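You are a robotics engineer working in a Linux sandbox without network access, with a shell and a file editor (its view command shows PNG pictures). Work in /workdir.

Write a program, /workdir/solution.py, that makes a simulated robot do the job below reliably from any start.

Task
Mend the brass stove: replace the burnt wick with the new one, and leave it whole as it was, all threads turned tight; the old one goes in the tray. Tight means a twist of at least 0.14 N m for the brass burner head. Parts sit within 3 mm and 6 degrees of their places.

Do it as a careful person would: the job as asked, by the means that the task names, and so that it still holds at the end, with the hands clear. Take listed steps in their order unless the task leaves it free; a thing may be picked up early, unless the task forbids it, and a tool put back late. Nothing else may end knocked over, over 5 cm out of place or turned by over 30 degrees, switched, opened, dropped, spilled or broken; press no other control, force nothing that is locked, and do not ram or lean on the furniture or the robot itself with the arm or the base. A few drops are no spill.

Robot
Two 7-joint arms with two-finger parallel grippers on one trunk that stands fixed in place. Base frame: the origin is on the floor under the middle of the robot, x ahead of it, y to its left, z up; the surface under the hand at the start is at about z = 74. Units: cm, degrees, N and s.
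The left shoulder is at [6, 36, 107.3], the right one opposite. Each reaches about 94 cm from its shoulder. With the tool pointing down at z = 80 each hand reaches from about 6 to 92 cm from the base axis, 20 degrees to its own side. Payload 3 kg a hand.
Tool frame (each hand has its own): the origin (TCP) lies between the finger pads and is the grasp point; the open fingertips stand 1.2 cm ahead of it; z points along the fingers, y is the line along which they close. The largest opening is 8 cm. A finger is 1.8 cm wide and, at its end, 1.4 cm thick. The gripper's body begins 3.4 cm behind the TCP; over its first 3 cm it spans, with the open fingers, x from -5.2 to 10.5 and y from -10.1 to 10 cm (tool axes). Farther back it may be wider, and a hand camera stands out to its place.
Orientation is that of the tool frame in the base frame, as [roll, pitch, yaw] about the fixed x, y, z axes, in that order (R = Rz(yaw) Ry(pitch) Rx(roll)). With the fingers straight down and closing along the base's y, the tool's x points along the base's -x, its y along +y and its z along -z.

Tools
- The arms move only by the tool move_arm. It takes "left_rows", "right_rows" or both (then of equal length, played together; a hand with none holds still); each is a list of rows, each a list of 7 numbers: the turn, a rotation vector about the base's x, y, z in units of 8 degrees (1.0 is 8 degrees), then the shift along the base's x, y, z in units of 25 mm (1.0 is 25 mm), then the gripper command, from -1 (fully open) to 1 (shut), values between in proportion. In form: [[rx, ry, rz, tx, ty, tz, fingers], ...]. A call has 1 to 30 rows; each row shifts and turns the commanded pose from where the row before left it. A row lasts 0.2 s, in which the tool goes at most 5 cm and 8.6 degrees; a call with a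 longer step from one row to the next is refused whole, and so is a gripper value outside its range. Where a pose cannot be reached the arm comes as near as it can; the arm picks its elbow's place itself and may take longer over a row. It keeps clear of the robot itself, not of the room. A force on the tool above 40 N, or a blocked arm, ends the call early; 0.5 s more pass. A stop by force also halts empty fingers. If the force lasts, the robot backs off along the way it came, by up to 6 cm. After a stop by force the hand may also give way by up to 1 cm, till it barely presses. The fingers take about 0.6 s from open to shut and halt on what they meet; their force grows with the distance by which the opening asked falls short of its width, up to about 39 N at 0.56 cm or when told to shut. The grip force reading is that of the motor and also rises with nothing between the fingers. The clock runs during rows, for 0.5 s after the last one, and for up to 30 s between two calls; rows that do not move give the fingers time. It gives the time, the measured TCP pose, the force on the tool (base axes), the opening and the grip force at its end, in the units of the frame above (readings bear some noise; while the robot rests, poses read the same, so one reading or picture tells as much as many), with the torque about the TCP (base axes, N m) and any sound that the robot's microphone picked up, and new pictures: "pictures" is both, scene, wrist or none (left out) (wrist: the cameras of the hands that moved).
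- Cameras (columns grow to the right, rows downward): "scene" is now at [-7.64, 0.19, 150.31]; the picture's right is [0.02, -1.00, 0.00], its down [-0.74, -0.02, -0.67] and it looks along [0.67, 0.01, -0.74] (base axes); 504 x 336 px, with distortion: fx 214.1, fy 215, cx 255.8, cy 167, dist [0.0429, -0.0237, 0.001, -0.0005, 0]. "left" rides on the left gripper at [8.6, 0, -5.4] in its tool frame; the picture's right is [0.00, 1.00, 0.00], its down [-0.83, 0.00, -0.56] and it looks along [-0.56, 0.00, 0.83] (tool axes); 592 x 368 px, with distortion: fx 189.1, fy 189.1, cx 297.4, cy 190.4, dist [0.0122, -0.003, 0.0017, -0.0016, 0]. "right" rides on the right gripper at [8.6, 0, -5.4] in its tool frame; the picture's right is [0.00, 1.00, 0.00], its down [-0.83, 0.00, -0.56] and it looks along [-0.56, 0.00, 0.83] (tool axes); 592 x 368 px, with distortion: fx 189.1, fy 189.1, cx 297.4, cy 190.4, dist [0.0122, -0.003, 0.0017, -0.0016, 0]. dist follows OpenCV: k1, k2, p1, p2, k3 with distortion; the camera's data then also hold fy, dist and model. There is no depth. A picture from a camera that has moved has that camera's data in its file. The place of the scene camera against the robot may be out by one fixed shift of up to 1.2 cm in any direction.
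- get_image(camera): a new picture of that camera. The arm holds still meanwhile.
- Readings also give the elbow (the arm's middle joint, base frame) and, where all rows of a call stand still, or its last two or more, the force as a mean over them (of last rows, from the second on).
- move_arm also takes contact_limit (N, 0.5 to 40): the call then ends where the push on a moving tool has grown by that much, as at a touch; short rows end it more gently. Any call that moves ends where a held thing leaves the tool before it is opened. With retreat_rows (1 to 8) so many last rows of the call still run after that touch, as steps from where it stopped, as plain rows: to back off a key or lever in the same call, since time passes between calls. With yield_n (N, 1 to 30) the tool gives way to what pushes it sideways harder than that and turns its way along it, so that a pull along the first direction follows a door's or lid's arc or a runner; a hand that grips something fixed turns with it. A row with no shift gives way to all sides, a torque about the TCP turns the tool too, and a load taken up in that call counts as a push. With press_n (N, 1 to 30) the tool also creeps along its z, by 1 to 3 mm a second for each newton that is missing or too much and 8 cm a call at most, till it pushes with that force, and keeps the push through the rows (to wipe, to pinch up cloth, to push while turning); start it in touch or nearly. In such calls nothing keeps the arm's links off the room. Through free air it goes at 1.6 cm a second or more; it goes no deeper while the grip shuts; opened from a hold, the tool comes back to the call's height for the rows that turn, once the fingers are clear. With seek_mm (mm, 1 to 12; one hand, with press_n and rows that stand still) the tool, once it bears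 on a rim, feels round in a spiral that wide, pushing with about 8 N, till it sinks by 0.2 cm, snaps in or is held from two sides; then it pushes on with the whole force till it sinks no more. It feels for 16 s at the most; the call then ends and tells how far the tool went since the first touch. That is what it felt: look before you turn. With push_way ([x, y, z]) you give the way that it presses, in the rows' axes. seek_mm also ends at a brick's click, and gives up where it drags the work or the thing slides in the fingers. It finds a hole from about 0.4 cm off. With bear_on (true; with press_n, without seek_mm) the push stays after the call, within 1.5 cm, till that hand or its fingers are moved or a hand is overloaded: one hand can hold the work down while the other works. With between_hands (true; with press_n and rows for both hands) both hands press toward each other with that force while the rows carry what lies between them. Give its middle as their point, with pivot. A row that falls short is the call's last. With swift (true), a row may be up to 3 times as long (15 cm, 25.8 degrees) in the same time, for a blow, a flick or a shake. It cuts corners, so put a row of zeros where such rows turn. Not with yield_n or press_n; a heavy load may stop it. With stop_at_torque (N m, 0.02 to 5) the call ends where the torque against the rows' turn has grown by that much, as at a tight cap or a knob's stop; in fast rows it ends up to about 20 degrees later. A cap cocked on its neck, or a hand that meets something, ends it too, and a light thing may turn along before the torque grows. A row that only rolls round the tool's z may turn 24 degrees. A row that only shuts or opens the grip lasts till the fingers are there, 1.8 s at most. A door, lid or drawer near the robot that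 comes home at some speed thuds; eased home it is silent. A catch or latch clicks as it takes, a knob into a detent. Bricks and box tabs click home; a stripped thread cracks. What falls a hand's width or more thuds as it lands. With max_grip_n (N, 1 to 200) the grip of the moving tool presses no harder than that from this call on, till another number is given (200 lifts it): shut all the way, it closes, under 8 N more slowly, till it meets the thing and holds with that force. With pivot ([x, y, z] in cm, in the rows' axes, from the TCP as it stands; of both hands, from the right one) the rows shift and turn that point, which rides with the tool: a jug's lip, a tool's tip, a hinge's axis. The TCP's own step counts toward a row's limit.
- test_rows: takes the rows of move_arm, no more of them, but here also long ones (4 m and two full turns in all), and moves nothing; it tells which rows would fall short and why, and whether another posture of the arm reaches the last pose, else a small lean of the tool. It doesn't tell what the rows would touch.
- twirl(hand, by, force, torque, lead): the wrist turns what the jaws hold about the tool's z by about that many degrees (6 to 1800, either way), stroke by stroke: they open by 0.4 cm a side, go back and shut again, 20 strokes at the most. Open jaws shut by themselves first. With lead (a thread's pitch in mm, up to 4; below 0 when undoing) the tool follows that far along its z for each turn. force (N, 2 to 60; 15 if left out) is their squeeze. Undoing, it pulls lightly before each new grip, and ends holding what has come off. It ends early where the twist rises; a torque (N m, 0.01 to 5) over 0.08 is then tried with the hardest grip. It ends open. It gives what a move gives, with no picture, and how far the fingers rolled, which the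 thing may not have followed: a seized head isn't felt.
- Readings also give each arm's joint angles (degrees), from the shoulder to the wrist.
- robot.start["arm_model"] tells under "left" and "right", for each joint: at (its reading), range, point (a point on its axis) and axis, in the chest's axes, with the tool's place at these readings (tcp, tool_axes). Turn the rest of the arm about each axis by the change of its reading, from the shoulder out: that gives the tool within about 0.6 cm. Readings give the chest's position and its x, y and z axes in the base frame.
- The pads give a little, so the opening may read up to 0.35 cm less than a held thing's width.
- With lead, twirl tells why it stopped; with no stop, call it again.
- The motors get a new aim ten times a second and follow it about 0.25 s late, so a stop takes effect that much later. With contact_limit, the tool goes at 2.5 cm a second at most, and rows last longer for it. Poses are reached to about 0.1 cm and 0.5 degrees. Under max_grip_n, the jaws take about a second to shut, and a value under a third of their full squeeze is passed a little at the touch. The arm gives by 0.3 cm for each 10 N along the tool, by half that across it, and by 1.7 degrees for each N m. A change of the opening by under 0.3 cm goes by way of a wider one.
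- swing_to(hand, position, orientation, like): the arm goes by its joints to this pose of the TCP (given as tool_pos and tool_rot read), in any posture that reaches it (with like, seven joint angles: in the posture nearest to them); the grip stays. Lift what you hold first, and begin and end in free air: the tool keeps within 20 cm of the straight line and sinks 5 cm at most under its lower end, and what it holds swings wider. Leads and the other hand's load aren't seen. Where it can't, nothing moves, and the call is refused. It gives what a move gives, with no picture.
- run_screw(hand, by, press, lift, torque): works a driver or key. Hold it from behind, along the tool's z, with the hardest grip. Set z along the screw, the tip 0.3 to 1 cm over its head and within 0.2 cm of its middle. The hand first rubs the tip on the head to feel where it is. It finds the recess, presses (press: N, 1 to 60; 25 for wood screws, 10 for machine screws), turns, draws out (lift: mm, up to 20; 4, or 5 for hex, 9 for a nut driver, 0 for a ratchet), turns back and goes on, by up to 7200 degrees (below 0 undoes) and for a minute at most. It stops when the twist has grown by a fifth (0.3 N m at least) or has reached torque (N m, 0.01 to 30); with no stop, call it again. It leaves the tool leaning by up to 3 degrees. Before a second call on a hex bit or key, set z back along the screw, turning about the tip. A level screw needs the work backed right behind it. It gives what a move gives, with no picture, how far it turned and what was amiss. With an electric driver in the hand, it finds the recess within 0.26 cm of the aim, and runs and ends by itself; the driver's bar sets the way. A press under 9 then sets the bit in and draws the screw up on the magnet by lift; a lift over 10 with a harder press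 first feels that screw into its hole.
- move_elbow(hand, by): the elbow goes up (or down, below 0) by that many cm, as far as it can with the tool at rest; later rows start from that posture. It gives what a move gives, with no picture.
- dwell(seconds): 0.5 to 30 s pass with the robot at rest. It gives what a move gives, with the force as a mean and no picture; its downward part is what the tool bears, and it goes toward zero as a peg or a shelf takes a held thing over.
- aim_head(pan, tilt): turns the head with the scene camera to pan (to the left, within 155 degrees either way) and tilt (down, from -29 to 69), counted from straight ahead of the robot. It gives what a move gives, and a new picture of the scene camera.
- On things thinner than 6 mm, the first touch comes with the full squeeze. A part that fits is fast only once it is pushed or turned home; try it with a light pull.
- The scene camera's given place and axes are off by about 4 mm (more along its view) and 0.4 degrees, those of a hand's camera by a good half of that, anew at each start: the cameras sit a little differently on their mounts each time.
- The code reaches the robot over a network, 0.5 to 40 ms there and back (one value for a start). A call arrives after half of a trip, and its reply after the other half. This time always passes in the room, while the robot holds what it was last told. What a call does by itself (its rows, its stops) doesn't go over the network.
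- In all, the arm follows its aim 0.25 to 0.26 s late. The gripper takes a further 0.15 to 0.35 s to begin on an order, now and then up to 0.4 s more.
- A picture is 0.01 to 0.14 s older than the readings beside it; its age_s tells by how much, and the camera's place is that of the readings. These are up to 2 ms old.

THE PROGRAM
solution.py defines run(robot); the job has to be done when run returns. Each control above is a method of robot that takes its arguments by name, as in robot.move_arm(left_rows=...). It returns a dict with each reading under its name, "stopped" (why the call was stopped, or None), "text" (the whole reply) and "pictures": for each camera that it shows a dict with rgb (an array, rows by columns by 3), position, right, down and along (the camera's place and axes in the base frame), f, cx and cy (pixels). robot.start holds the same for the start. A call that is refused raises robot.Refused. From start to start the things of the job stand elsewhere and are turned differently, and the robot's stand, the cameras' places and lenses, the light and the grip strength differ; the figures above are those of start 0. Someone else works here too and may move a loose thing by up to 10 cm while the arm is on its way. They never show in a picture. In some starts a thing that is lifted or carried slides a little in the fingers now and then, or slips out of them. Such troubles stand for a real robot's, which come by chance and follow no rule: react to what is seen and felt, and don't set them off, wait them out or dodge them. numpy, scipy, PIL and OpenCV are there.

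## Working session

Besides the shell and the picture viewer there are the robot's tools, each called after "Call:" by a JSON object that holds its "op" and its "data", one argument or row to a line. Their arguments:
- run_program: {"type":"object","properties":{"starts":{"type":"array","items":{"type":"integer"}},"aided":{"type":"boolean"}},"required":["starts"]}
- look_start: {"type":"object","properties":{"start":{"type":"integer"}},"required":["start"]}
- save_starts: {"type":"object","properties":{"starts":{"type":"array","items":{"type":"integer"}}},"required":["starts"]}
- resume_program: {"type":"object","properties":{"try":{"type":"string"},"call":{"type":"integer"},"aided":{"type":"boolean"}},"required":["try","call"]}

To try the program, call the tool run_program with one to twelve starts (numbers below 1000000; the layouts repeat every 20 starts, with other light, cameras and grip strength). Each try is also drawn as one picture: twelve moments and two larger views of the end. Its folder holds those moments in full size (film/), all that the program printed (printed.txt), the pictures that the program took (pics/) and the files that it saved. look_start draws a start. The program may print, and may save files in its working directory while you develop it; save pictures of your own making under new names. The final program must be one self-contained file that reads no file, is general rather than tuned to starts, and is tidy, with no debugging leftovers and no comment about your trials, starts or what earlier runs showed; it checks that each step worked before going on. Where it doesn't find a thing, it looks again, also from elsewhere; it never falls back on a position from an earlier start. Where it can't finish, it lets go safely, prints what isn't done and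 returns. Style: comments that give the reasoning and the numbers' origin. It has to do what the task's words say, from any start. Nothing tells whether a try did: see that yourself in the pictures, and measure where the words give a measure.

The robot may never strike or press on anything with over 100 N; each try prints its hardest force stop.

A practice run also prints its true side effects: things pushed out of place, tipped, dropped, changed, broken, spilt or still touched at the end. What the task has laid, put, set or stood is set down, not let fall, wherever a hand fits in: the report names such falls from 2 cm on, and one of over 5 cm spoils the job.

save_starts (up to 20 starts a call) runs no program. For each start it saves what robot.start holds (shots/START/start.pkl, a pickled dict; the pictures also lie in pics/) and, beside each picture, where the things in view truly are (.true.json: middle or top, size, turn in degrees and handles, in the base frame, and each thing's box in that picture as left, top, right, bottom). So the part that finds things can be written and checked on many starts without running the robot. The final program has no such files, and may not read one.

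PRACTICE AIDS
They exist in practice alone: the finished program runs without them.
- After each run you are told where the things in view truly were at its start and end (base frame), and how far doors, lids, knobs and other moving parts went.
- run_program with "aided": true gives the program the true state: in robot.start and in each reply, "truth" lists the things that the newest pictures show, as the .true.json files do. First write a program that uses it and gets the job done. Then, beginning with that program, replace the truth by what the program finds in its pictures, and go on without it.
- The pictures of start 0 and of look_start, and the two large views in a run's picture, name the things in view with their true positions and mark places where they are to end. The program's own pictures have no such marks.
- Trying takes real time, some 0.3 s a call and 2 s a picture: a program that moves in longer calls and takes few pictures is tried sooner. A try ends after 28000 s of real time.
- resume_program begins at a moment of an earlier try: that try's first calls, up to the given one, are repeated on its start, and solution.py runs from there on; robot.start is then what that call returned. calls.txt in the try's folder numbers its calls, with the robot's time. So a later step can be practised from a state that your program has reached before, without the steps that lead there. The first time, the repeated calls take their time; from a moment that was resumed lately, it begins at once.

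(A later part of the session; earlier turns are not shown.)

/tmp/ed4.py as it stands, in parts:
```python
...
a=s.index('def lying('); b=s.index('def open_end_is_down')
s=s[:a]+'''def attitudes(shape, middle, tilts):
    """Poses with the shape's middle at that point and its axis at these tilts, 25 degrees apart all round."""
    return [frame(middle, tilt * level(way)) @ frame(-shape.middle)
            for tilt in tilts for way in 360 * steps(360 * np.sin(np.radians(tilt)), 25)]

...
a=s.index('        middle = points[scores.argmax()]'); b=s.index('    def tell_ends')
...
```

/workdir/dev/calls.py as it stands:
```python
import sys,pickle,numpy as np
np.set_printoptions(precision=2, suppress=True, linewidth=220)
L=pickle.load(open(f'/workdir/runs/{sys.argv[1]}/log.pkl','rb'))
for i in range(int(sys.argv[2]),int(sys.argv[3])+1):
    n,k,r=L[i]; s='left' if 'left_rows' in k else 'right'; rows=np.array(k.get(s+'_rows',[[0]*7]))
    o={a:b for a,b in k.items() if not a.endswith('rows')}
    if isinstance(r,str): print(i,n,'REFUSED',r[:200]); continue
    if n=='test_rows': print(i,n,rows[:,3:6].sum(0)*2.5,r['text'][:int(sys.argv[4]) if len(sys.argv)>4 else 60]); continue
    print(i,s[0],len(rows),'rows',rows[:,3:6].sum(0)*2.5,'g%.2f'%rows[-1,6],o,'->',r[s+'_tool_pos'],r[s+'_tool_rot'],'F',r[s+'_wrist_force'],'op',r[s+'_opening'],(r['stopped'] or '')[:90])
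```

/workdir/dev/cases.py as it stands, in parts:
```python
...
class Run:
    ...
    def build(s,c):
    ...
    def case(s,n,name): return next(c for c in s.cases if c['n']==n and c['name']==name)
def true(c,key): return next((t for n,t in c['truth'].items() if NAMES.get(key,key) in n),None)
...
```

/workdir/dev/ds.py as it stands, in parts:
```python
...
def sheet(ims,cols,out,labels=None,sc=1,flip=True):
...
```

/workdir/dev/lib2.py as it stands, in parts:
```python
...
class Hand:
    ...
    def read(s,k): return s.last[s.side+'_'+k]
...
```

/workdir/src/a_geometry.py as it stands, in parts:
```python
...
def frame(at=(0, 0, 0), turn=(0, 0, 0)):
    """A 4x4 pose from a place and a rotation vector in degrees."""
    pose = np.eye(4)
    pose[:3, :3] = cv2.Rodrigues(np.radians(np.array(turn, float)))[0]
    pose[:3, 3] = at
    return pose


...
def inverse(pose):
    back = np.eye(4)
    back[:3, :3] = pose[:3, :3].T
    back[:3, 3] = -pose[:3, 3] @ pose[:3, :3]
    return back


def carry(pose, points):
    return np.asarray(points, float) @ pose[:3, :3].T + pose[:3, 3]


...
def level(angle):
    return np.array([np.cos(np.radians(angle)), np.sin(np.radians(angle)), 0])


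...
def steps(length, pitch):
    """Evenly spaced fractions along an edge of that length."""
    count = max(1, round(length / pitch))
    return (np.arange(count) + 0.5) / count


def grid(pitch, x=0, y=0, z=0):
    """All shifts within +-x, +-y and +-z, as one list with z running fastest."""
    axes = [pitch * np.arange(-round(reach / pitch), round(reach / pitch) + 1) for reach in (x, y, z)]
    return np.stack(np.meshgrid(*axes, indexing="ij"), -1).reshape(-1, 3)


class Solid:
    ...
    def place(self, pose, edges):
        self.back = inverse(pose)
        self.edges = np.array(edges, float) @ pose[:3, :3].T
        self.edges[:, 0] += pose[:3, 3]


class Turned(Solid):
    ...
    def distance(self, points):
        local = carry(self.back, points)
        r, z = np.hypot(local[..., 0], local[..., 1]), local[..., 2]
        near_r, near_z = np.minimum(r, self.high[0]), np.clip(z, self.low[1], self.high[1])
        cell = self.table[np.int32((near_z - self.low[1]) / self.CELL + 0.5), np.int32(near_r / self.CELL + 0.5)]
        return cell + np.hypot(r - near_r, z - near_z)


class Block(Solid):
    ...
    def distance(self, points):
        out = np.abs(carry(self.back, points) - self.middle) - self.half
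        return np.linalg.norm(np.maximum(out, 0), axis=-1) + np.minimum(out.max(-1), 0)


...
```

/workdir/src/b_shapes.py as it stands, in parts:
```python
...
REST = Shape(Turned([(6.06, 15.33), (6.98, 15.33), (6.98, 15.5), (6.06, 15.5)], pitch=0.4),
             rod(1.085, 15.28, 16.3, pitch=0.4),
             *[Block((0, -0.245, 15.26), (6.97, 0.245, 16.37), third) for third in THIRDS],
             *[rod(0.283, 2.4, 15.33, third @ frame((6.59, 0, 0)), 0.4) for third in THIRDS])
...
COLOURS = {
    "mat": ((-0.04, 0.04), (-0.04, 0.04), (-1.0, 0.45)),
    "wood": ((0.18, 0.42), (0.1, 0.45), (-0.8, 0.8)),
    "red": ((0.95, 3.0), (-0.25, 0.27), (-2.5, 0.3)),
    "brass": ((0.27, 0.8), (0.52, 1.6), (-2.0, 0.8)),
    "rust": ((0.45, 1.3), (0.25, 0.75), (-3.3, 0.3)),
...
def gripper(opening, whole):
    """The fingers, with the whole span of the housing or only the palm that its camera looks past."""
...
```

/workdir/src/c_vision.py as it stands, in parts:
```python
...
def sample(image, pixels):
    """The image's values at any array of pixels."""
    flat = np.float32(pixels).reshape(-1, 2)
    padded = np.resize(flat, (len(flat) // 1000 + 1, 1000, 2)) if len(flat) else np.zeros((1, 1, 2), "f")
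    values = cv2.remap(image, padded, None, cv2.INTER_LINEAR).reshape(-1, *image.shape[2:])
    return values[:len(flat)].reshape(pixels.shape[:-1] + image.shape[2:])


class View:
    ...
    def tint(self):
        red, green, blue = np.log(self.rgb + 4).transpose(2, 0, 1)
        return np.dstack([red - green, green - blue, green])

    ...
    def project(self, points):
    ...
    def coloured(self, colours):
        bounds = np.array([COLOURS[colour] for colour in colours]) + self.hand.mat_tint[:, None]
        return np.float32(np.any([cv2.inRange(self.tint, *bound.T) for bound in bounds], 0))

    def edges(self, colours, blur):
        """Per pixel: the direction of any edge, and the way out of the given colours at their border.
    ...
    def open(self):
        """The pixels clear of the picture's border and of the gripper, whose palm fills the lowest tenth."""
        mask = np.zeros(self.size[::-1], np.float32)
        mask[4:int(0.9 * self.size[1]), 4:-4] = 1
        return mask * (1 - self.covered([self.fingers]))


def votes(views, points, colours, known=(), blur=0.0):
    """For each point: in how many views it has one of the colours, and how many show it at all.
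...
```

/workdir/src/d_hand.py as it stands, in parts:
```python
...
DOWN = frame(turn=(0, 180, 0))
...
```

Call:
{"op": "run_program", "data": {
  "starts": [6,8,9,12],
  "aided": true
}}

```text
start 6: the program ran to its end; ended at 2289 s after 755 calls; force stops 0; side effects: none; picture: runs/018_start6/film.png
truly, at the start (base frame, cm): new wick middle [51.2, -14.9, 75.8], turned -81.0 degrees; drilled outer cap middle [60.5, -2.0, 87.9], turned -90.0 degrees; three legged pot rest middle [60.6, -2.0, 84.6], turned -90.0 degrees; brass burner head middle [60.5, -2.0, 86.2], turned -90.0 degrees; burnt wick middle [60.5, -2.0, 82.6], turned -90.0 degrees; scrap tray top [58.5, 22.1, 74.4], turned -75.0 degrees; tray middle [58.5, 22.1, 75.3], turned -75.0 degrees; brass stove tank middle [59.7, -2.0, 80.1], turned -90.0 degrees; brass stove project board middle [59.5, -4.0, 75.0], turned -90.0 degrees; red lead middle [78.4, 21.0, 74.3]; grey lead middle [78.4, 35.0, 74.2]; brass stove leaflet middle [89.7, -13.3, 87.3], turned -90.0 degrees
truly, at the end (base frame, cm): new wick middle [60.5, -1.7, 82.6], turned -96.0 degrees; drilled outer cap middle [60.6, -1.7, 87.9], turned -90.0 degrees; three legged pot rest middle [60.5, -53.9, 79.3], turned -84.0 degrees; brass burner head middle [60.6, -1.7, 86.2], turned 36.0 degrees; burnt wick middle [58.7, 22.0, 75.0], turned -66.0 degrees; scrap tray top [58.6, 22.1, 74.4], turned -75.0 degrees
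Trying to take off the burner head: it slipped out of the fingers
Trying to put on the pot rest: it slipped out of the fingers
Trying to search the pot rest: the pot rest is nowhere to be seen
Trying to search the pot rest: the pot rest is nowhere to be seen
Trying to search the pot rest: the pot rest is nowhere to be seen
Trying to search the pot rest: the pot rest is nowhere to be seen
Trying to search the pot rest: the pot rest is nowhere to be seen
Trying to search the pot rest: the pot rest is nowhere to be seen
Trying to search the pot rest: the pot rest is nowhere to be seen
Trying to search the pot rest: the pot rest is nowhere to be seen
Trying to search the pot rest: the pot rest is nowhere to be seen
Trying to search the pot rest: the pot rest is nowhere to be seen
Trying to search the pot rest: the pot rest is nowhere to be seen
Trying to search the pot rest: the pot rest is nowhere to be seen
Stopped, as 12 tries to search the pot rest failed. Not done: the pot rest is not on the stove.
time 2289.1 calls 755

start 8: the program ran to its end; ended at 712 s after 331 calls; force stops 0; side effects: none; picture: runs/018_start8/film.png
truly, at the start (base frame, cm): new wick middle [46.3, -27.0, 74.6], turned -125.0 degrees; drilled outer cap middle [60.5, -12.0, 87.9], turned -90.0 degrees; three legged pot rest middle [60.6, -12.0, 84.6], turned -90.0 degrees; brass burner head middle [60.5, -12.0, 86.2], turned -90.0 degrees; burnt wick middle [60.5, -12.0, 82.6], turned -90.0 degrees; scrap tray top [58.4, 16.0, 74.4], turned -120.0 degrees; tray middle [58.4, 16.0, 75.3], turned -120.0 degrees; brass stove tank middle [59.7, -12.0, 80.1], turned -90.0 degrees; red lead middle [78.4, 11.0, 74.3]; brass stove project board middle [59.5, -14.0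, 75.0], turned -90.0 degrees; grey lead middle [78.4, 25.0, 74.2]
truly, at the end (base frame, cm): new wick middle [61.5, -11.4, 82.6], turned -128.0 degrees; drilled outer cap middle [61.6, -11.4, 87.9], turned -93.0 degrees; three legged pot rest middle [61.6, -11.4, 84.6], turned -86.0 degrees; brass burner head middle [61.5, -11.4, 86.2], turned -9.0 degrees; burnt wick middle [58.5, 15.7, 75.0], turned -146.0 degrees; scrap tray top [58.4, 16.0, 74.4], turned -120.0 degrees
Trying to discard the burnt wick: the fingers closed to 4.4 cm where 3.8 was expected
Trying to put on the burner head: it slipped out of the fingers
Trying to put on the outer cap: it slipped out of the fingers
The wick is replaced, the stove is whole and tight, and the old wick is in the tray.
time 712.1 calls 331

start 9: the program ran to its end; ended at 730 s after 331 calls; force stops 0; side effects: none; picture: runs/018_start9/film.png
truly, at the start (base frame, cm): new wick middle [51.2, -22.6, 74.6], turned -21.0 degrees; drilled outer cap middle [65.5, -2.0, 87.9], turned -90.0 degrees; three legged pot rest middle [65.6, -2.0, 84.6], turned -90.0 degrees; brass burner head middle [65.5, -2.0, 86.2], turned -90.0 degrees; burnt wick middle [65.5, -2.0, 82.6], turned -90.0 degrees; scrap tray top [63.5, 23.3, 74.4], turned -90.0 degrees; tray middle [63.5, 23.3, 75.3], turned -90.0 degrees; brass stove tank middle [64.7, -2.0, 80.1], turned -90.0 degrees; brass stove project board middle [64.5, -4.0, 75.0], turned -90.0 degrees
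truly, at the end (base frame, cm): new wick middle [65.8, -1.4, 82.6], turned -16.0 degrees; drilled outer cap middle [65.9, -1.5, 87.9], turned -91.0 degrees; three legged pot rest middle [66.0, -1.4, 84.6], turned -84.0 degrees; brass burner head middle [65.9, -1.4, 86.2], turned -14.0 degrees; burnt wick middle [63.5, 23.0, 75.0], turned -86.0 degrees; scrap tray top [63.5, 23.3, 74.4], turned -89.0 degrees
The wick is replaced, the stove is whole and tight, and the old wick is in the tray.
time 729.5 calls 331

start 12: the program ran to its end; ended at 618 s after 288 calls; force stops 0; side effects: none; picture: runs/018_start12/film.png
truly, at the start (base frame, cm): new wick middle [46.3, -27.5, 74.6], turned -71.0 degrees; drilled outer cap middle [60.5, -12.0, 87.9], turned -90.0 degrees; three legged pot rest middle [60.6, -12.0, 84.6], turned -90.0 degrees; brass burner head middle [60.5, -12.0, 86.2], turned -90.0 degrees; burnt wick middle [60.5, -12.0, 82.6], turned -90.0 degrees; scrap tray top [58.1, 15.2, 74.4], turned -104.0 degrees; tray middle [58.1, 15.2, 75.3], turned -104.0 degrees; brass stove tank middle [59.7, -12.0, 80.1], turned -90.0 degrees; brass stove project board middle [59.5, -14.0, 75.0], turned -90.0 degrees
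truly, at the end (base frame, cm): new wick middle [60.8, -11.8, 82.6], turned -71.0 degrees; drilled outer cap middle [60.8, -11.7, 87.9], turned -90.0 degrees; three legged pot rest middle [60.9, -11.7, 84.6], turned -85.0 degrees; brass burner head middle [60.8, -11.7, 86.2], turned -13.0 degrees; burnt wick middle [58.2, 15.1, 75.0], turned -99.0 degrees; scrap tray top [58.1, 15.2, 74.4], turned -104.0 degrees
The wick is replaced, the stove is whole and tight, and the old wick is in the tray.
time 618.4 calls 288
```

```bash
cd /workdir && grep -n -i "rest\|RAISED" runs/018_start6/trace.txt | cut -c1-220 | head -40; grep -v "sight_stove\|turn_head\|grip_head" runs/018_start8/trace.txt | cut -c1-170 | sed -n 25,90p
```

```text
7:#34 t88 sight pot rest [60.55 -1.98 84.55] ERR [-0.05  0.02 -0.05] tilt 0.0/0 [1.63] 0.3s
8:#37 t94 grip pot rest at [62.63 -2.04 90.94  0.2   0.3   0.2 ] F[ 0.7  0.  -0.6] T[-0.04 -0.02 -0.01] op 0.50 [1.13, 1.63] 1.1s
9:#40 t101 sight_load pot rest in hand [-0.04  0.01 -0.06] [ 0.01 -0.29 -0.02] ERR [-0.04 -0.05 -0.02] tilt 0.3/0 [1.45, 1.45] 1.3s
10:#44 t108 sight pot rest [ 60.56 -54.05  80.95] ERR [-0.04 -0.05 -0.05] tilt 0.0/0 [1.57] 0.3s
11:#44 t108 take_off ======== pot rest [1.45, 1.45, 1.57] 2.9s
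59:#130 t308 take_off ['burner head'] RAISED Mishap it slipped out of the fingers [1.47, 1.2, 1.48]
131:#267 t590 sight pot rest [ 60.54 -54.03  80.95] ERR [-0.06 -0.03 -0.05] tilt 0.0/0 [1.59] 0.4s
132:#270 t594 grip pot rest at [ 62.66 -54.    87.49   0.4   -0.1   -0.1 ] F[-0.1 -1.2  0.7] T[0.   0.02 0.02] op 0.49 [1.59] 0.5s
133:#273 t598 put_on ['pot rest'] RAISED Mishap it slipped out of the fingers [1.59]
134:#280 t608 recognise_rest pot rest near [ 58.88 -42.02  79.89] False  [0.43] 18.6s
135:#304 t678 recognise_rest pot rest near [60.11  0.28 83.17] False  [0.23] 23.9s
136:#310 t714 recognise_rest pot rest near [60.61 -1.72 84.55] False  [0.24] 20.0s
137:#310 t714 search ['pot rest'] RAISED Mishap the pot rest is nowhere to be seen [0.43, 0.23, 0.24]
138:#316 t746 recognise_rest pot rest near [ 58.88 -42.02  79.89] False  [0.43] 18.2s
139:#340 t816 recognise_rest pot rest near [60.61  0.28 83.17] False  [0.23] 20.3s
140:#346 t848 recognise_rest pot rest near [60.61 -1.72 84.55] False  [0.26] 19.9s
141:#346 t848 search ['pot rest'] RAISED Mishap the pot rest is nowhere to be seen [0.43, 0.23, 0.26]
142:#352 t880 recognise_rest pot rest near [ 58.88 -42.02  79.89] False  [0.46] 18.9s
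143:#376 t951 recognise_rest pot rest near [60.11  0.28 83.17] False  [0.24] 20.3s
144:#382 t983 recognise_rest pot rest near [60.61 -1.72 84.55] False  [0.23] 20.3s
145:#382 t983 search ['pot rest'] RAISED Mishap the pot rest is nowhere to be seen [0.46, 0.24, 0.23]
146:#388 t1016 recognise_rest pot rest near [ 58.88 -42.02  79.89] False  [0.41] 18.2s
147:#412 t1085 recognise_rest pot rest near [60.61 -0.22 82.67] False  [0.24] 21.0s
148:#418 t1119 recognise_rest pot rest near [60.61 -1.72 84.55] False  [0.26] 20.6s
149:#418 t1119 search ['pot rest'] RAISED Mishap the pot rest is nowhere to be seen [0.41, 0.24, 0.26]
150:#424 t1151 recognise_rest pot rest near [ 58.88 -42.02  79.89] False  [0.45] 19.4s
151:#448 t1222 recognise_rest pot rest near [60.11  0.28 83.17] False  [0.24] 20.8s
152:#454 t1255 recognise_rest pot rest near [60.61 -1.72 84.55] False  [0.26] 22.1s
153:#454 t1255 search ['pot rest'] RAISED Mishap the pot rest is nowhere to be seen [0.45, 0.24, 0.26]
154:#460 t1289 recognise_rest pot rest near [ 58.88 -42.02  79.89] False  [0.43] 18.4s
157:#491 t1376 recognise_rest pot rest near [92.52 11.99 75.07] False  [0.31] 14.7s
158:#508 t1428 recognise_rest pot rest near [60.09 -0.22 82.67] False  [0.24] 20.2s
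159:#514 t1460 recognise_rest pot rest near [60.61 -1.72 84.55] False  [0.25] 19.2s
160:#514 t1460 search ['pot rest'] RAISED Mishap the pot rest is nowhere to be seen [0.31, 0.24, 0.25]
161:#520 t1492 recognise_rest pot rest near [ 58.88 -42.02  79.89] False  [0.48] 12.8s
162:#544 t1554 recognise_rest pot rest near [61.09 -0.22 82.67] False  [0.24] 12.6s
163:#550 t1579 recognise_rest pot rest near [60.59 -1.72 84.55] False  [0.29] 14.0s
164:#550 t1579 search ['pot rest'] RAISED Mishap the pot rest is nowhere to be seen [0.48, 0.24, 0.29]
165:#556 t1605 recognise_rest pot rest near [ 58.88 -42.02  79.89] False  [0.46] 12.4s
166:#571 t1649 recognise_rest pot rest near [92.52 11.99 75.07] False  [0.31] 9.9s
#91 t201 grip burner head at [ 60.9  -11.78  86.75 -71.9    0.2   -0.1 ] F[0.4 0.2 0. ] T[-0.01  0.01 -0.03] op 4.32 [1.21, 1.42] 2.0s
#97 t220 sight burner head [ 61.04 -11.7   86.52] ERR [0.04 0.1  0.12] tilt 0.0/0 [1.42] 0.1s
#100 t226 grip burner head at [ 60.99 -11.7   86.74 -72.     0.1   -0.2 ] F[-0.5  0.1  0.1] T[-0.02 -0.03  0.  ] op 4.34 [1.21, 1.42] 2.1s
#106 t245 sight burner head [ 61.08 -11.59  86.61] ERR [-0.02  0.11  0.11] tilt 0.0/0 [1.54] 0.1s
#109 t251 grip burner head at [ 61.1  -11.62  86.96 -71.9    0.2   -0.  ] F[0.3 0.2 0.5] T[ 0.   -0.02 -0.02] op 4.31 [1.22, 1.54] 2.4s
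#115 t269 sight burner head [ 61.14 -11.55  86.7 ] ERR [0.04 0.05 0.1 ] tilt 0.0/0 [1.51] 0.1s
#118 t276 grip burner head at [ 61.04 -11.48  87.16 -71.8   -0.    -0.1 ] F[-1.5 -0.4 -0.1] T[0.   0.03 0.03] op 4.32 [1.22, 1.51] 2.1s
#124 t294 sight burner head [ 61.16 -11.48  86.73] ERR [0.06 0.12 0.13] tilt 0.0/0 [1.29] 0.2s
#127 t300 grip burner head at [ 61.17 -11.57  87.07 -72.1   -0.1   -0.1 ] F[ 0.8  0.6 -0.2] T[ 0.    0.03 -0.04] op 4.32 [1.23, 1.29] 2.4s
#128 t302 lifts_off True at [ 61.09 -11.56  87.74 -72.1   -0.1   -0.1 ] F[-0.3 -0.1 -1.5] T[-0.01  0.01  0.  ] op 4.32 [] 0.2s
#130 t306 sight_load burner head in hand [0.09 0.   0.05] [0.  0.1 0. ] ERR [ 0.02 -0.02  0.1 ] tilt 0.3/0 [1.23, 1.49] 0.6s
#134 t312 sight burner head [ 70.6  -35.85  75.81] ERR [ 0.   -0.05  0.01] tilt 0.0/0 [1.42] 0.2s
#134 t312 take_off ======== burner head [1.23, 1.49, 1.42] 16.4s
#137 t317 sight burnt wick [ 61.21 -11.52  82.61] ERR [ 0.01 -0.02  0.01] tilt 0.0/0 [1.73] 0.2s
#141 t323 grip ['burnt wick'] RAISED Mishap the fingers closed to 4.4 cm where 3.8 was expected [1.18, 1.73]
#141 t323 discard ['burnt wick'] RAISED Mishap the fingers closed to 4.4 cm where 3.8 was expected [1.18, 1.73]
#148 t333 recognise burnt wick near [ 61.15 -11.54  82.61] True (array([ 61.24, -11.36,  82.63]), 2, 'ERR [0.04 0.04 0.03] tilt 1.6/0') [1.84, 0.0] 5.9s
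#148 t333 search ======== burnt wick [1.84, 0.0] 6.2s
#150 t345 sight burnt wick [ 61.24 -11.37  82.61] ERR [0.04 0.03 0.01] tilt 0.0/0 [1.78] 0.2s
#153 t351 grip burnt wick at [ 61.41 -11.12  83.68  30.4   -0.1    1.4 ] F[-0.6 -0.5  0.3] T[-0.01 -0.02  0.02] op 3.70 [1.17, 1.78] 0.7s
#155 t356 sight_tray  [] 0.0s
#155 t356 sight_load burnt wick in hand [ 0.27  0.   -0.02] [ 0.  -1.4 -0. ] ERR [ 0.07 -0.01  0.04] tilt 0.5/1 [1.62, 1.64] 0.5s
#159 t363 sight burnt wick [58.47 15.69 75.01] ERR [-0.03 -0.01  0.01] tilt 0.0/0 [1.65] 0.1s
#159 t363 discard ======== burnt wick [1.62, 1.64, 1.65] 2.2s
#161 t368 sight new wick [ 46.33 -27.01  74.61] ERR [ 0.03 -0.01  0.01] tilt 0.0/0 [2.2] 0.1s
#164 t375 grip new wick at [ 46.25 -26.85  75.62  -0.    -0.1   -0.1 ] F[-0.3 -1.2  0.2] T[-0.03  0.04  0.  ] op 3.70 [2.2] 0.3s
#167 t379 sight_load new wick in hand [-0.08 -0.   -0.09] [-0.   0.1 -0. ] ERR [ 0.01  0.01 -0.03] tilt 0.1/0 [1.89, 1.95] 0.5s
#176 t391 insert new wick True miss [ 0.09  0.02 -0.01 -0.17 -0.1   0.  ] F[-0.4 -0.4  0.1] [] 0.1s
#180 t397 sight new wick [ 61.15 -11.38  82.65] ERR [-0.05  0.02  0.05] tilt 0.4/0 [2.22] 0.5s
#180 t397 put_on ======== new wick [1.11, 1.23, 2.22] 3.5s
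#182 t404 sight burner head [ 70.63 -35.82  75.81] ERR [ 0.03 -0.02  0.01] tilt 0.0/0 [1.6] 0.2s
#185 t409 grip burner head at [ 70.65 -35.83  76.37   0.     0.3   -0.1 ] F[ 0.6 -0.6  0.2] T[-0.02 -0.03  0.  ] op 4.36 [1.6] 0.3s
#186 t411 put_on ['burner head'] RAISED Mishap it slipped out of the fingers [1.6]
#193 t421 recognise burner head near [ 70.59 -35.78  75.37] True (array([ 70.6 , -35.76,  75.81]), 0, 'ERR [-0.    0.04  0.01] tilt 0.0/0') [1.44, 1.44] 12.2s
#193 t421 search ======== burner head [1.44, 1.44] 12.6s
#195 t439 sight burner head [ 70.68 -35.77  75.81] ERR [0.08 0.03 0.01] tilt 0.0/0 [1.6] 0.1s
#198 t444 grip burner head at [ 70.71 -35.63  76.17   0.2   -0.1   -0.1 ] F[0.1 0.  0.5] T[-0.02  0.   -0.01] op 4.27 [1.6] 0.2s
#201 t451 sight_load burner head in hand [0.03 0.   0.06] [ 0.   0.1 -0. ] ERR [-0.07 -0.05 -0.01] tilt 0.2/0 [1.34, 1.4] 0.4s
#206 t455 insert burner head True miss [-0.04 -0.08  0.42  0.13 -0.1   0.1 ] F[-1.2  0.6 -2.2] [] 0.0s
#212 t474 sight burner head [ 61.13 -11.38  86.44] ERR [-0.07 -0.08 -0.06] tilt 0.0/0 [1.49] 0.1s
#215 t479 grip burner head at [ 61.11 -11.39  86.92 182.8   -0.1   -0.2 ] F[0.1 0.3 0.4] T[0.01 0.01 0.01] op 4.33 [1.32, 1.49] 1.5s
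#220 t497 sight burner head [ 61.1  -11.45  86.34] ERR [-0.1  -0.05 -0.06] tilt 0.0/0 [1.51] 0.1s
#223 t502 grip burner head at [ 61.03 -11.42  86.64 183.1   -0.1   -0.  ] F[0.3 0.2 0.5] T[ 0.02 -0.02  0.  ] op 4.34 [1.33, 1.51] 1.7s
#228 t520 sight burner head [ 61.1  -11.48  86.26] ERR [-0.1  -0.08 -0.04] tilt 0.0/0 [1.45] 0.1s
#231 t525 grip burner head at [ 61.07 -11.45  86.77 183.2   -0.3   -0.1 ] F[ 0.1 -0.5  0.1] T[-0.02  0.02  0.03] op 4.33 [1.32, 1.45] 1.4s
#236 t542 sight burner head [ 61.12 -11.46  86.14] ERR [-0.08 -0.06 -0.06] tilt 0.0/0 [1.46] 0.1s
#239 t548 grip burner head at [ 61.29 -11.5   86.37 183.1    0.1   -0.  ] F[ 0.3 -0.1  0.2] T[-0.01 -0.02  0.03] op 4.31 [1.33, 1.46] 2.0s
#243 t554 sight burner head [ 61.2  -11.53  86.22] ERR [-0.   -0.03  0.02] tilt 0.0/0 [1.41] 0.1s
#246 t561 grip burner head at [ 61.29 -11.39  86.53  89.9   -0.2    0.3 ] F[-0.4 -0.5  0.1] T[ 0.05  0.   -0.01] op 4.30 [1.28, 1.41] 1.6s
#260 t572 put_on ======== burner head [1.46, 1.28, 1.41] 10.2s
#263 t576 sight inner cap [ 52.58 -35.91  75.08] ERR [-0.02 -0.01 -0.02] tilt 0.0/0 [1.55] 0.1s
#266 t581 grip inner cap at [ 52.53 -35.95  76.    -0.1    0.2    0.1 ] F[ 0.   0.  -0.5] T[0.01 0.02 0.02] op 2.20 [1.55] 0.2s
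#269 t586 sight_load inner cap in hand [-0.05  0.    0.09] [ 0.  -0.1 -0. ] ERR [-0.06  0.04 -0.03] tilt 0.2/0 [1.47, 1.53] 0.6s
#275 t594 insert inner cap True miss [-0.02  0.13 -0.    0.21  0.2  -0.  ] F[ 0.3 -0.8 -0.9] [] 0.0s
#279 t600 sight inner cap [ 61.55 -11.31  87.45] ERR [ 0.05 -0.01 -0.05] tilt 1.0/0 [1.46] 0.4s
#279 t600 put_on ======== inner cap [1.28, 1.29, 1.46] 3.7s
#281 t606 sight outer cap [ 60.48 -35.87  75.45] ERR [-0.02  0.03  0.05] tilt 0.0/0 [1.72] 0.1s
#284 t611 grip outer cap at [ 60.46 -35.81  75.98   0.3    0.    -0.2 ] F[-0.4  0.4 -0.4] T[ 0.04 -0.01  0.01] op 3.69 [1.72] 0.2s
#285 t613 put_on ['outer cap'] RAISED Mishap it slipped out of the fingers [1.72]
#292 t623 recognise outer cap near [ 60.47 -35.82  75.42] True (array([ 60.41, -36.03,  75.45]), 0, 'ERR [ 0.01 -0.03  0.05] tilt 0.0/0') [1.98, 2.0] 7.1s
#292 t623 search ======== outer cap [1.98, 2.0] 7.4s
#294 t637 sight outer cap [ 60.47 -36.03  75.45] ERR [ 0.07 -0.03  0.05] tilt 0.0/0 [1.69] 0.1s
#297 t642 grip outer cap at [ 60.44 -35.97  76.09  -0.1    0.     0.4 ] F[0.8 0.6 0.6] T[-0.01 -0.01  0.03] op 3.70 [1.69] 0.3s
#300 t647 sight_load outer cap in hand [-0.03 -0.    0.13] [-0.  -0.4  0. ] ERR [ 0.07  0.02 -0.04] tilt 0.0/1 [1.97, 2.01] 0.6s
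#305 t654 insert outer cap True miss [ 0.11  0.02  0.04 -0.    0.   -0.  ] F[ 0.7 -0.4  0.6] [] 0.0s
#309 t660 sight outer cap [ 61.56 -11.37  87.87] ERR [-0.04  0.03 -0.03] tilt 0.4/0 [1.94] 0.5s
```

```bash
cd /workdir && python dev/calls.py 018_start6 268 282; cat > /tmp/v3.py <<'E'
exec(open('/workdir/dev/cases.py').read())
R=Run('018_start6'); c=R.case(280,'recognise_rest'); job,a=R.build(c)
print(true(c,'pot rest'))
sheet([np.uint8(255*(v.rgb/255)**0.7) for v in a[1]],2,'out')
E
python /tmp/v3.py
```

```text
268 r 3 rows [-0.1   0.   -4.43] g0.46 {'contact_limit': 5, 'pictures': 'none'} -> [62.65, -53.99, 87.48] [-179.9, 0.1, -179.6] F [0.1, 0.3, 0.8] op 2.14 
269 r 1 rows [0. 0. 0.] g1.00 {'max_grip_n': 200, 'pictures': 'none'} -> [62.65, -54.0, 87.49] [180.0, 0.1, -179.6] F [0.2, -0.2, -0.3] op 0.49 
270 r 1 rows [0. 0. 0.] g1.00 {'pictures': 'none'} -> [62.66, -54.0, 87.49] [-179.9, 0.1, -179.6] F [-0.1, -1.2, 0.7] op 0.49 
271 r 4 rows [0.  0.  2.4] g1.00 {'pictures': 'none'} -> [62.69, -53.94, 89.87] [-179.9, 0.2, -179.6] F [0.3, -0.2, -1.9] op 0.49 
272 test_rows [ 0.03 52.34  1.32] every row is in reach
273 r 25 rows [ 0.03 52.34  4.32] g1.00 {'pictures': 'wrist'} -> [60.97, -42.02, 91.98] [179.8, 0.3, -179.3] F [-0.1, 1.1, 0.4] op 0.0 stopped in row 7 (right hand): the held thing left the tool; the commanded pose is now the
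274 test_rows [-5.15  1.76 10.44] every row is in reach
275 r 2 rows [0.   0.   3.21] g1.00 {'pictures': 'none'} -> [60.85, -42.12, 95.12] [179.8, 0.3, -179.4] F [0.1, -1.0, 0.3] op 0.0 
276 r 8 rows [-5.15  1.76  7.23] g-1.00 {'pictures': 'wrist'} -> [55.73, -40.5, 102.33] [-180.0, -15.0, 150.0] F [-0.3, -0.1, 0.3] op 7.99 
277 test_rows [ 0.79 -4.46  0.  ] every row is in reach
278 r 14 rows [ 0.79 -4.46  0.  ] g-1.00 {'pictures': 'wrist'} -> [56.49, -45.04, 102.36] [179.9, -15.0, -130.3] F [-0.3, -0.3, -0.7] op 7.99 
279 test_rows [ 4.53  0.   -0.  ] every row is in reach
280 r 14 rows [ 4.53  0.   -0.  ] g-1.00 {'pictures': 'wrist'} -> [61.03, -45.09, 102.24] [-180.0, -15.3, -50.2] F [0.6, -0.4, 0.4] op 7.99 
281 test_rows [-2.63 57.   -2.3 ] every row is in reach
282 r 24 rows [-2.63 57.   -2.3 ] g-1.00 {'pictures': 'wrist'} -> [58.48, 12.01, 100.03] [180.0, -20.2, 179.8] F [-0.3, -0.1, 0.2] op 7.99 
{'name': 'three legged pot rest', 'centre': [60.5, -53.9, 79.3], 'size': [14.0, 13.9, 14.0], 'yaw': -84.0, 'tilt': 76, 'foot_top_z': [70.8, 87.7]}
```

View /workdir/view/out.png

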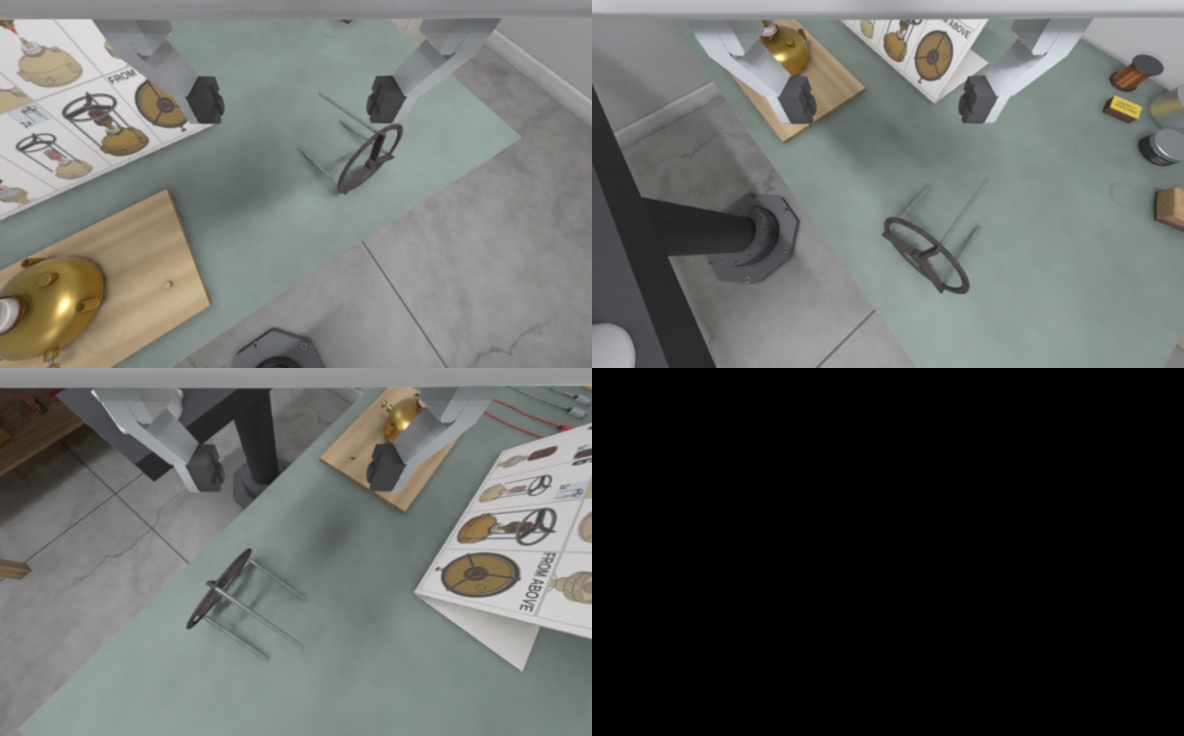

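```bash
cd /workdir && cat > /tmp/v4.py <<'E'
exec(open('/workdir/dev/cases.py').read())
pts=REST.edges[:,0]
for point,angles in (((3.0,0,15.8),(15,30,45)),((3.6,0,15.8),(15,30,40,45)),((4.0,0,15.9),(30,40,45)),((6.59,0,12),(50,60,75,90)),((6.59,0,11),(50,60,75)),((6.59,0,4),(120,135,150))):
    for a in angles:
        o=[]
        for flip in (0,180):
            T=frame(point,a*Y)@frame(turn=flip*Z)@DOWN
            o.append([min(gripper(op,True).distance(carry(inverse(T@frame(-b*Z)),pts)).min() for b in np.arange(0,5,.5)) for op in (2.2,1.5)])
        print(point,a,np.array(o).ravel())
E
python /tmp/v4.py
cat > /tmp/v5.py <<'E'
exec(open('/workdir/dev/cases.py').read())
R=Run('018_start6')
def ring(views,place,mat):
    cells = grid(0.7, 21, 21, 11.2) + (*place[:2], mat + 11.2)
    share = sum(np.sqrt(votes([v], cells, ("char",), blur=0.3)[0]) for v in views).reshape(61, 61, 33).astype('f')
    circle = 6.5*np.array([level(a) for a in range(0, 360, 15)])
    out=[]
    for tilt in range(0,91,10):
        for way in 360*steps(360*np.sin(np.radians(tilt)),10):
            T=frame(turn=tilt*level(way))
            score=sum(np.roll(share,-o,(0,1,2)) for o in np.int32(np.round(carry(T,circle)/0.7)))+6*share
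            out.append((score.max()/30/len(views),cells[score.argmax()],tilt,way))
    return sorted(out,key=lambda o:-o[0])
for c in [c for c in R.cases if c['name']=='recognise_rest'][:4]:
    job,a=R.build(c); t=time.time(); o=ring(a[1],a[2],job.bench.mat); print(a[2],time.time()-t,o[:3],o[30],sep='\n  ')
E
OMP_NUM_THREADS=1 python /tmp/v5.py
```

```text
(3.0, 0, 15.8) 15 [0.85 0.5  0.85 0.5 ]
(3.0, 0, 15.8) 30 [0.85 0.5  0.85 0.5 ]
(3.0, 0, 15.8) 45 [0.19 0.19 0.19 0.19]
(3.6, 0, 15.8) 15 [0.68 0.5  0.68 0.5 ]
(3.6, 0, 15.8) 30 [0.51 0.5  0.51 0.5 ]
(3.6, 0, 15.8) 40 [0.37 0.5  0.37 0.5 ]
(3.6, 0, 15.8) 45 [0.29 0.41 0.29 0.41]
(4.0, 0, 15.9) 30 [0.35 0.45 0.35 0.45]
(4.0, 0, 15.9) 40 [0.26 0.32 0.26 0.32]
(4.0, 0, 15.9) 45 [0.19 0.25 0.19 0.25]
(6.59, 0, 12) 50 [0.3 0.3 0.3 0.3]
(6.59, 0, 12) 60 [0.82 0.47 0.82 0.47]
(6.59, 0, 12) 75 [0.82 0.47 0.82 0.47]
(6.59, 0, 12) 90 [0.82 0.47 0.82 0.47]
(6.59, 0, 11) 50 [-0.34 -0.34 -0.34 -0.34]
(6.59, 0, 11) 60 [0.39 0.39 0.39 0.39]
(6.59, 0, 11) 75 [0.82 0.47 0.82 0.47]
(6.59, 0, 4) 120 [0.82 0.47 0.82 0.47]
(6.59, 0, 4) 135 [0.81 0.46 0.81 0.46]
(6.59, 0, 4) 150 [0.82 0.47 0.82 0.47]
[ 58.88 -42.02  79.89]
  1.6085119247436523
  [(np.float32(0.18711062), array([ 61.68, -25.22,  79.57]), 50, np.float64(186.42857142857144)), (np.float32(0.18254302), array([ 61.68, -25.22,  79.57]), 50, np.float64(173.57142857142858)), (np.float32(0.15018807), array([ 79.18, -30.82,  85.17]), 90, np.float64(265.0))]
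  (np.float32(0.12681162), array([ 73.58, -30.12,  88.67]), 50, np.float64(135.0))
[60.11  0.28 83.17]
  1.505570650100708
  [(np.float32(0.22282033), array([58.01, 21.28, 74.67]), 60, np.float64(180.0)), (np.float32(0.22091477), array([59.41, 21.28, 74.67]), 60, np.float64(156.7741935483871)), (np.float32(0.21873425), array([58.01, 21.28, 74.67]), 60, np.float64(168.38709677419354))]
  (np.float32(0.20460282), array([58.01, 20.58, 76.07]), 50, np.float64(186.42857142857144))
[60.61 -1.72 84.55]
  1.5032484531402588
  [(np.float32(0.20766754), array([58.51, 19.28, 77.47]), 70, np.float64(164.11764705882354)), (np.float32(0.19850256), array([58.51, 19.28, 77.47]), 60, np.float64(168.38709677419354)), (np.float32(0.19786428), array([58.51, 19.28, 77.47]), 50, np.float64(173.57142857142858))]
  (np.float32(0.17945586), array([58.51, 19.28, 77.47]), 80, np.float64(97.71428571428571))
[ 58.88 -42.02  79.89]
  1.548616886138916
  [(np.float32(0.16487993), array([ 61.68, -25.22,  79.57]), 50, np.float64(186.42857142857144)), (np.float32(0.1612985), array([ 61.68, -25.22,  79.57]), 50, np.float64(173.57142857142858)), (np.float32(0.13048686), array([ 60.28, -25.92,  80.27]), 50, np.float64(199.2857142857143))]
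  (np.float32(0.11106709), array([ 79.88, -31.52,  85.17]), 90, np.float64(125.0))
```

```bash
cd /workdir && cat > /tmp/v6.py <<'E'
exec(open('/workdir/dev/cases.py').read())
R=Run('018_start6'); c=R.case(280,'recognise_rest'); job,a=R.build(c)
ims=[]
at=np.array([55,-53.5,80.5])
for v in a[1]:
    c0=v.project(at).astype(int); s=np.s_[c0[1]-60:c0[1]+60,c0[0]-60:c0[0]+60]
    t=v.tint[s]-job.right.mat_tint; m=t[...,2]<-0.7
    print(np.percentile(t[m],[5,25,50,75,95],axis=0).T)
    ims.append(cv2.resize(np.uint8(255*(v.rgb[s]/255)**0.7),None,fx=3,fy=3)); ims.append(cv2.resize(np.uint8(np.dstack([255*v.coloured(('char',))[s]]*3)),None,fx=3,fy=3))
sheet(ims,3,'out')
c=R.case(267,'sight'); job,a=R.build(c); v=a[1][0]
P=carry(a[0].pose,np.array([6.52*level(x)+15.5*Z for x in range(10,360,5)])); px=v.project(P); ok=sample(v.open,px)>.9
print(np.percentile(sample(v.tint,px[ok])-job.right.mat_tint,[5,25,50,75,95],axis=0).T)
E
OMP_NUM_THREADS=1 python /tmp/v6.py
```

```text
[[ 0.05  0.1   0.12  0.17  0.2 ]
 [-0.09 -0.05 -0.02 -0.    0.02]
 [-1.72 -1.06 -0.95 -0.82 -0.74]]
[[ 0.09  0.13  0.16  0.19  0.21]
 [-0.04 -0.02 -0.    0.    0.02]
 [-1.19 -0.96 -0.86 -0.8  -0.73]]
[[ 0.    0.09  0.15  0.19  0.2 ]
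 [-0.05 -0.02 -0.01  0.01  0.03]
 [-1.31 -1.11 -0.95 -0.83 -0.72]]
[[ 0.14  0.16  0.18  0.2   0.22]
 [-0.06 -0.04 -0.02  0.01  0.04]
 [-1.65 -1.42 -1.09 -0.7  -0.56]]
```

```bash
cd /workdir && cat > /tmp/v7.py <<'E'
exec(open('/workdir/dev/cases.py').read())
import os
for d in sorted(glob.glob('/workdir/runs/01[378]_*')):
    if not os.path.exists(d+'/cases.pkl'): continue
    R=Run(os.path.basename(d)); o=[]
    for c in R.cases:
        if c['name']=='sight' and c['args'][0]==('part','pot rest'):
            job,a=R.build(c)
            for v in a[1]:
                P=carry(a[0].pose,np.array([6.52*level(x)+15.5*Z for x in range(10,360,5)])); px=v.project(P); ok=sample(v.open,px)>.9
                o.append(sample(v.tint,px[ok])-job.right.mat_tint)
    if o: print(d[-11:],np.percentile(np.concatenate(o),[10,50,90],axis=0).T.ravel())
E
OMP_NUM_THREADS=1 python /tmp/v7.py
```

```text
/013_start0 [ 0.14  0.18  0.21 -0.07 -0.03  0.01 -1.35 -0.79 -0.45]
/013_start1 [ 0.15  0.18  0.21 -0.06 -0.02  0.02 -1.45 -0.85 -0.55]
/013_start2 [ 0.13  0.16  0.2  -0.07 -0.03  0.   -1.31 -0.75 -0.42]
/013_start3 [ 0.13  0.16  0.2  -0.07 -0.03  0.01 -1.33 -0.78 -0.43]
/013_start4 [ 0.14  0.18  0.21 -0.07 -0.03  0.01 -1.2  -0.71 -0.38]
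017_start10 [ 0.15  0.19  0.23 -0.06 -0.02  0.03 -1.42 -0.93 -0.59]
017_start11 [ 0.15  0.18  0.22 -0.07 -0.03  0.01 -1.33 -0.75 -0.39]
017_start12 [ 0.15  0.18  0.23 -0.07 -0.03  0.02 -1.34 -0.87 -0.56]
/017_start5 [ 0.15  0.18  0.21 -0.06 -0.03  0.01 -1.33 -0.8  -0.48]
/017_start6 [ 0.15  0.18  0.22 -0.06 -0.02  0.02 -1.55 -1.02 -0.64]
/017_start7 [ 0.15  0.18  0.22 -0.06 -0.02  0.02 -1.37 -0.91 -0.56]
/017_start8 [ 0.15  0.18  0.22 -0.06 -0.03  0.03 -1.46 -1.07 -0.51]
/017_start9 [ 0.15  0.18  0.21 -0.06 -0.02  0.01 -1.48 -1.   -0.6 ]
018_start12 [ 0.15  0.18  0.22 -0.06 -0.03  0.02 -1.38 -0.91 -0.59]
/018_start6 [ 0.15  0.19  0.22 -0.06 -0.02  0.02 -1.54 -1.03 -0.63]
/018_start8 [ 0.15  0.18  0.21 -0.06 -0.03  0.01 -1.4  -0.79 -0.51]
/018_start9 [ 0.15  0.18  0.21 -0.06 -0.02  0.02 -1.44 -0.95 -0.62]
```

```bash
cd /workdir && cat > /tmp/v5.py <<'E'
exec(open('/workdir/dev/cases.py').read())
COLOURS['iron']=((0.11,0.26),(-0.09,0.05),(-2.2,-0.4))
R=Run('018_start6')
def ring(views,place,mat):
    cells = grid(0.7, 21, 21, 11.2) + (*place[:2], mat + 11.2)
    sh=[]
    for b in (0.35,0.95):
        h,s=votes(views,cells,('iron',),blur=b); sh.append(h/(s+.5))
    share = (sh[0]-1.2*sh[1]).reshape(61, 61, 33).astype('f')
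    circle = 6.5*np.array([level(a) for a in range(0, 360, 15)])
    out=[]
    for tilt in range(0,91,10):
        for way in 360*steps(360*np.sin(np.radians(tilt)),10):
            T=frame(turn=tilt*level(way))
            score=sum(np.roll(share,-o,(0,1,2)) for o in np.int32(np.round(carry(T,circle)/0.7)))+3*share
            out.append((round(float(score.max()/27),3),cells[score.argmax()],tilt,int(way)))
    return sorted(out,key=lambda o:-o[0])
for c in [c for c in R.cases if c['name']=='recognise_rest'][:4]:
    job,a=R.build(c); t=time.time(); o=ring(a[1],a[2],job.bench.mat); print(a[2],time.time()-t,*o[:4],o[30],sep='\n  ')
E
OMP_NUM_THREADS=1 python /tmp/v5.py
```

```text
[ 58.88 -42.02  79.89]
  1.2650554180145264
  (0.078, array([ 53.28, -51.12,  78.17]), 90, 275)
  (0.075, array([ 53.98, -56.72,  79.57]), 90, 95)
  (0.07, array([ 55.38, -49.72,  83.77]), 70, 270)
  (0.068, array([ 54.68, -54.62,  95.67]), 80, 97)
  (0.045, array([ 55.38, -55.32,  75.37]), 90, 114)
[60.11  0.28 83.17]
  1.1325984001159668
  (0.046, array([ 72.71, -14.42,  94.97]), 40, 101)
  (0.045, array([ 72.01, -20.72,  92.87]), 30, 330)
  (0.045, array([ 76.21, -16.52,  91.47]), 40, 86)
  (0.043, array([ 68.51, -18.62,  96.37]), 90, 45)
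  (0.037, array([ 68.51, -18.62,  96.37]), 90, 235)
[60.61 -1.72 84.55]
  1.0890424251556396
  (0.041, array([78.81, 11.58, 96.37]), 50, 70)
  (0.041, array([ 69.71, -19.92,  96.37]), 50, 135)
  (0.035, array([81.61,  7.38, 92.17]), 50, 173)
  (0.034, array([45.21, 10.88, 89.37]), 50, 212)
  (0.03, array([ 69.71, -19.92,  96.37]), 50, 6)
[ 58.88 -42.02  79.89]
  1.0613574981689453
  (0.074, array([ 53.98, -56.72,  79.57]), 90, 95)
  (0.072, array([ 55.38, -49.72,  85.17]), 70, 280)
  (0.071, array([ 53.98, -57.42,  79.57]), 90, 275)
  (0.07, array([ 54.68, -53.22,  94.27]), 80, 97)
  (0.046, array([ 46.28, -26.62,  88.67]), 40, 180)
```

```bash
cd /workdir && sed -i "s/^R=Run/COLOURS['iron']=((0.11,0.26),(-0.09,0.05),(-2.2,-0.4))\nR=Run/; s/('char',)/('iron',)/" /tmp/v6.py && OMP_NUM_THREADS=1 python /tmp/v6.py >/dev/null && echo ok
```

```text
ok
```

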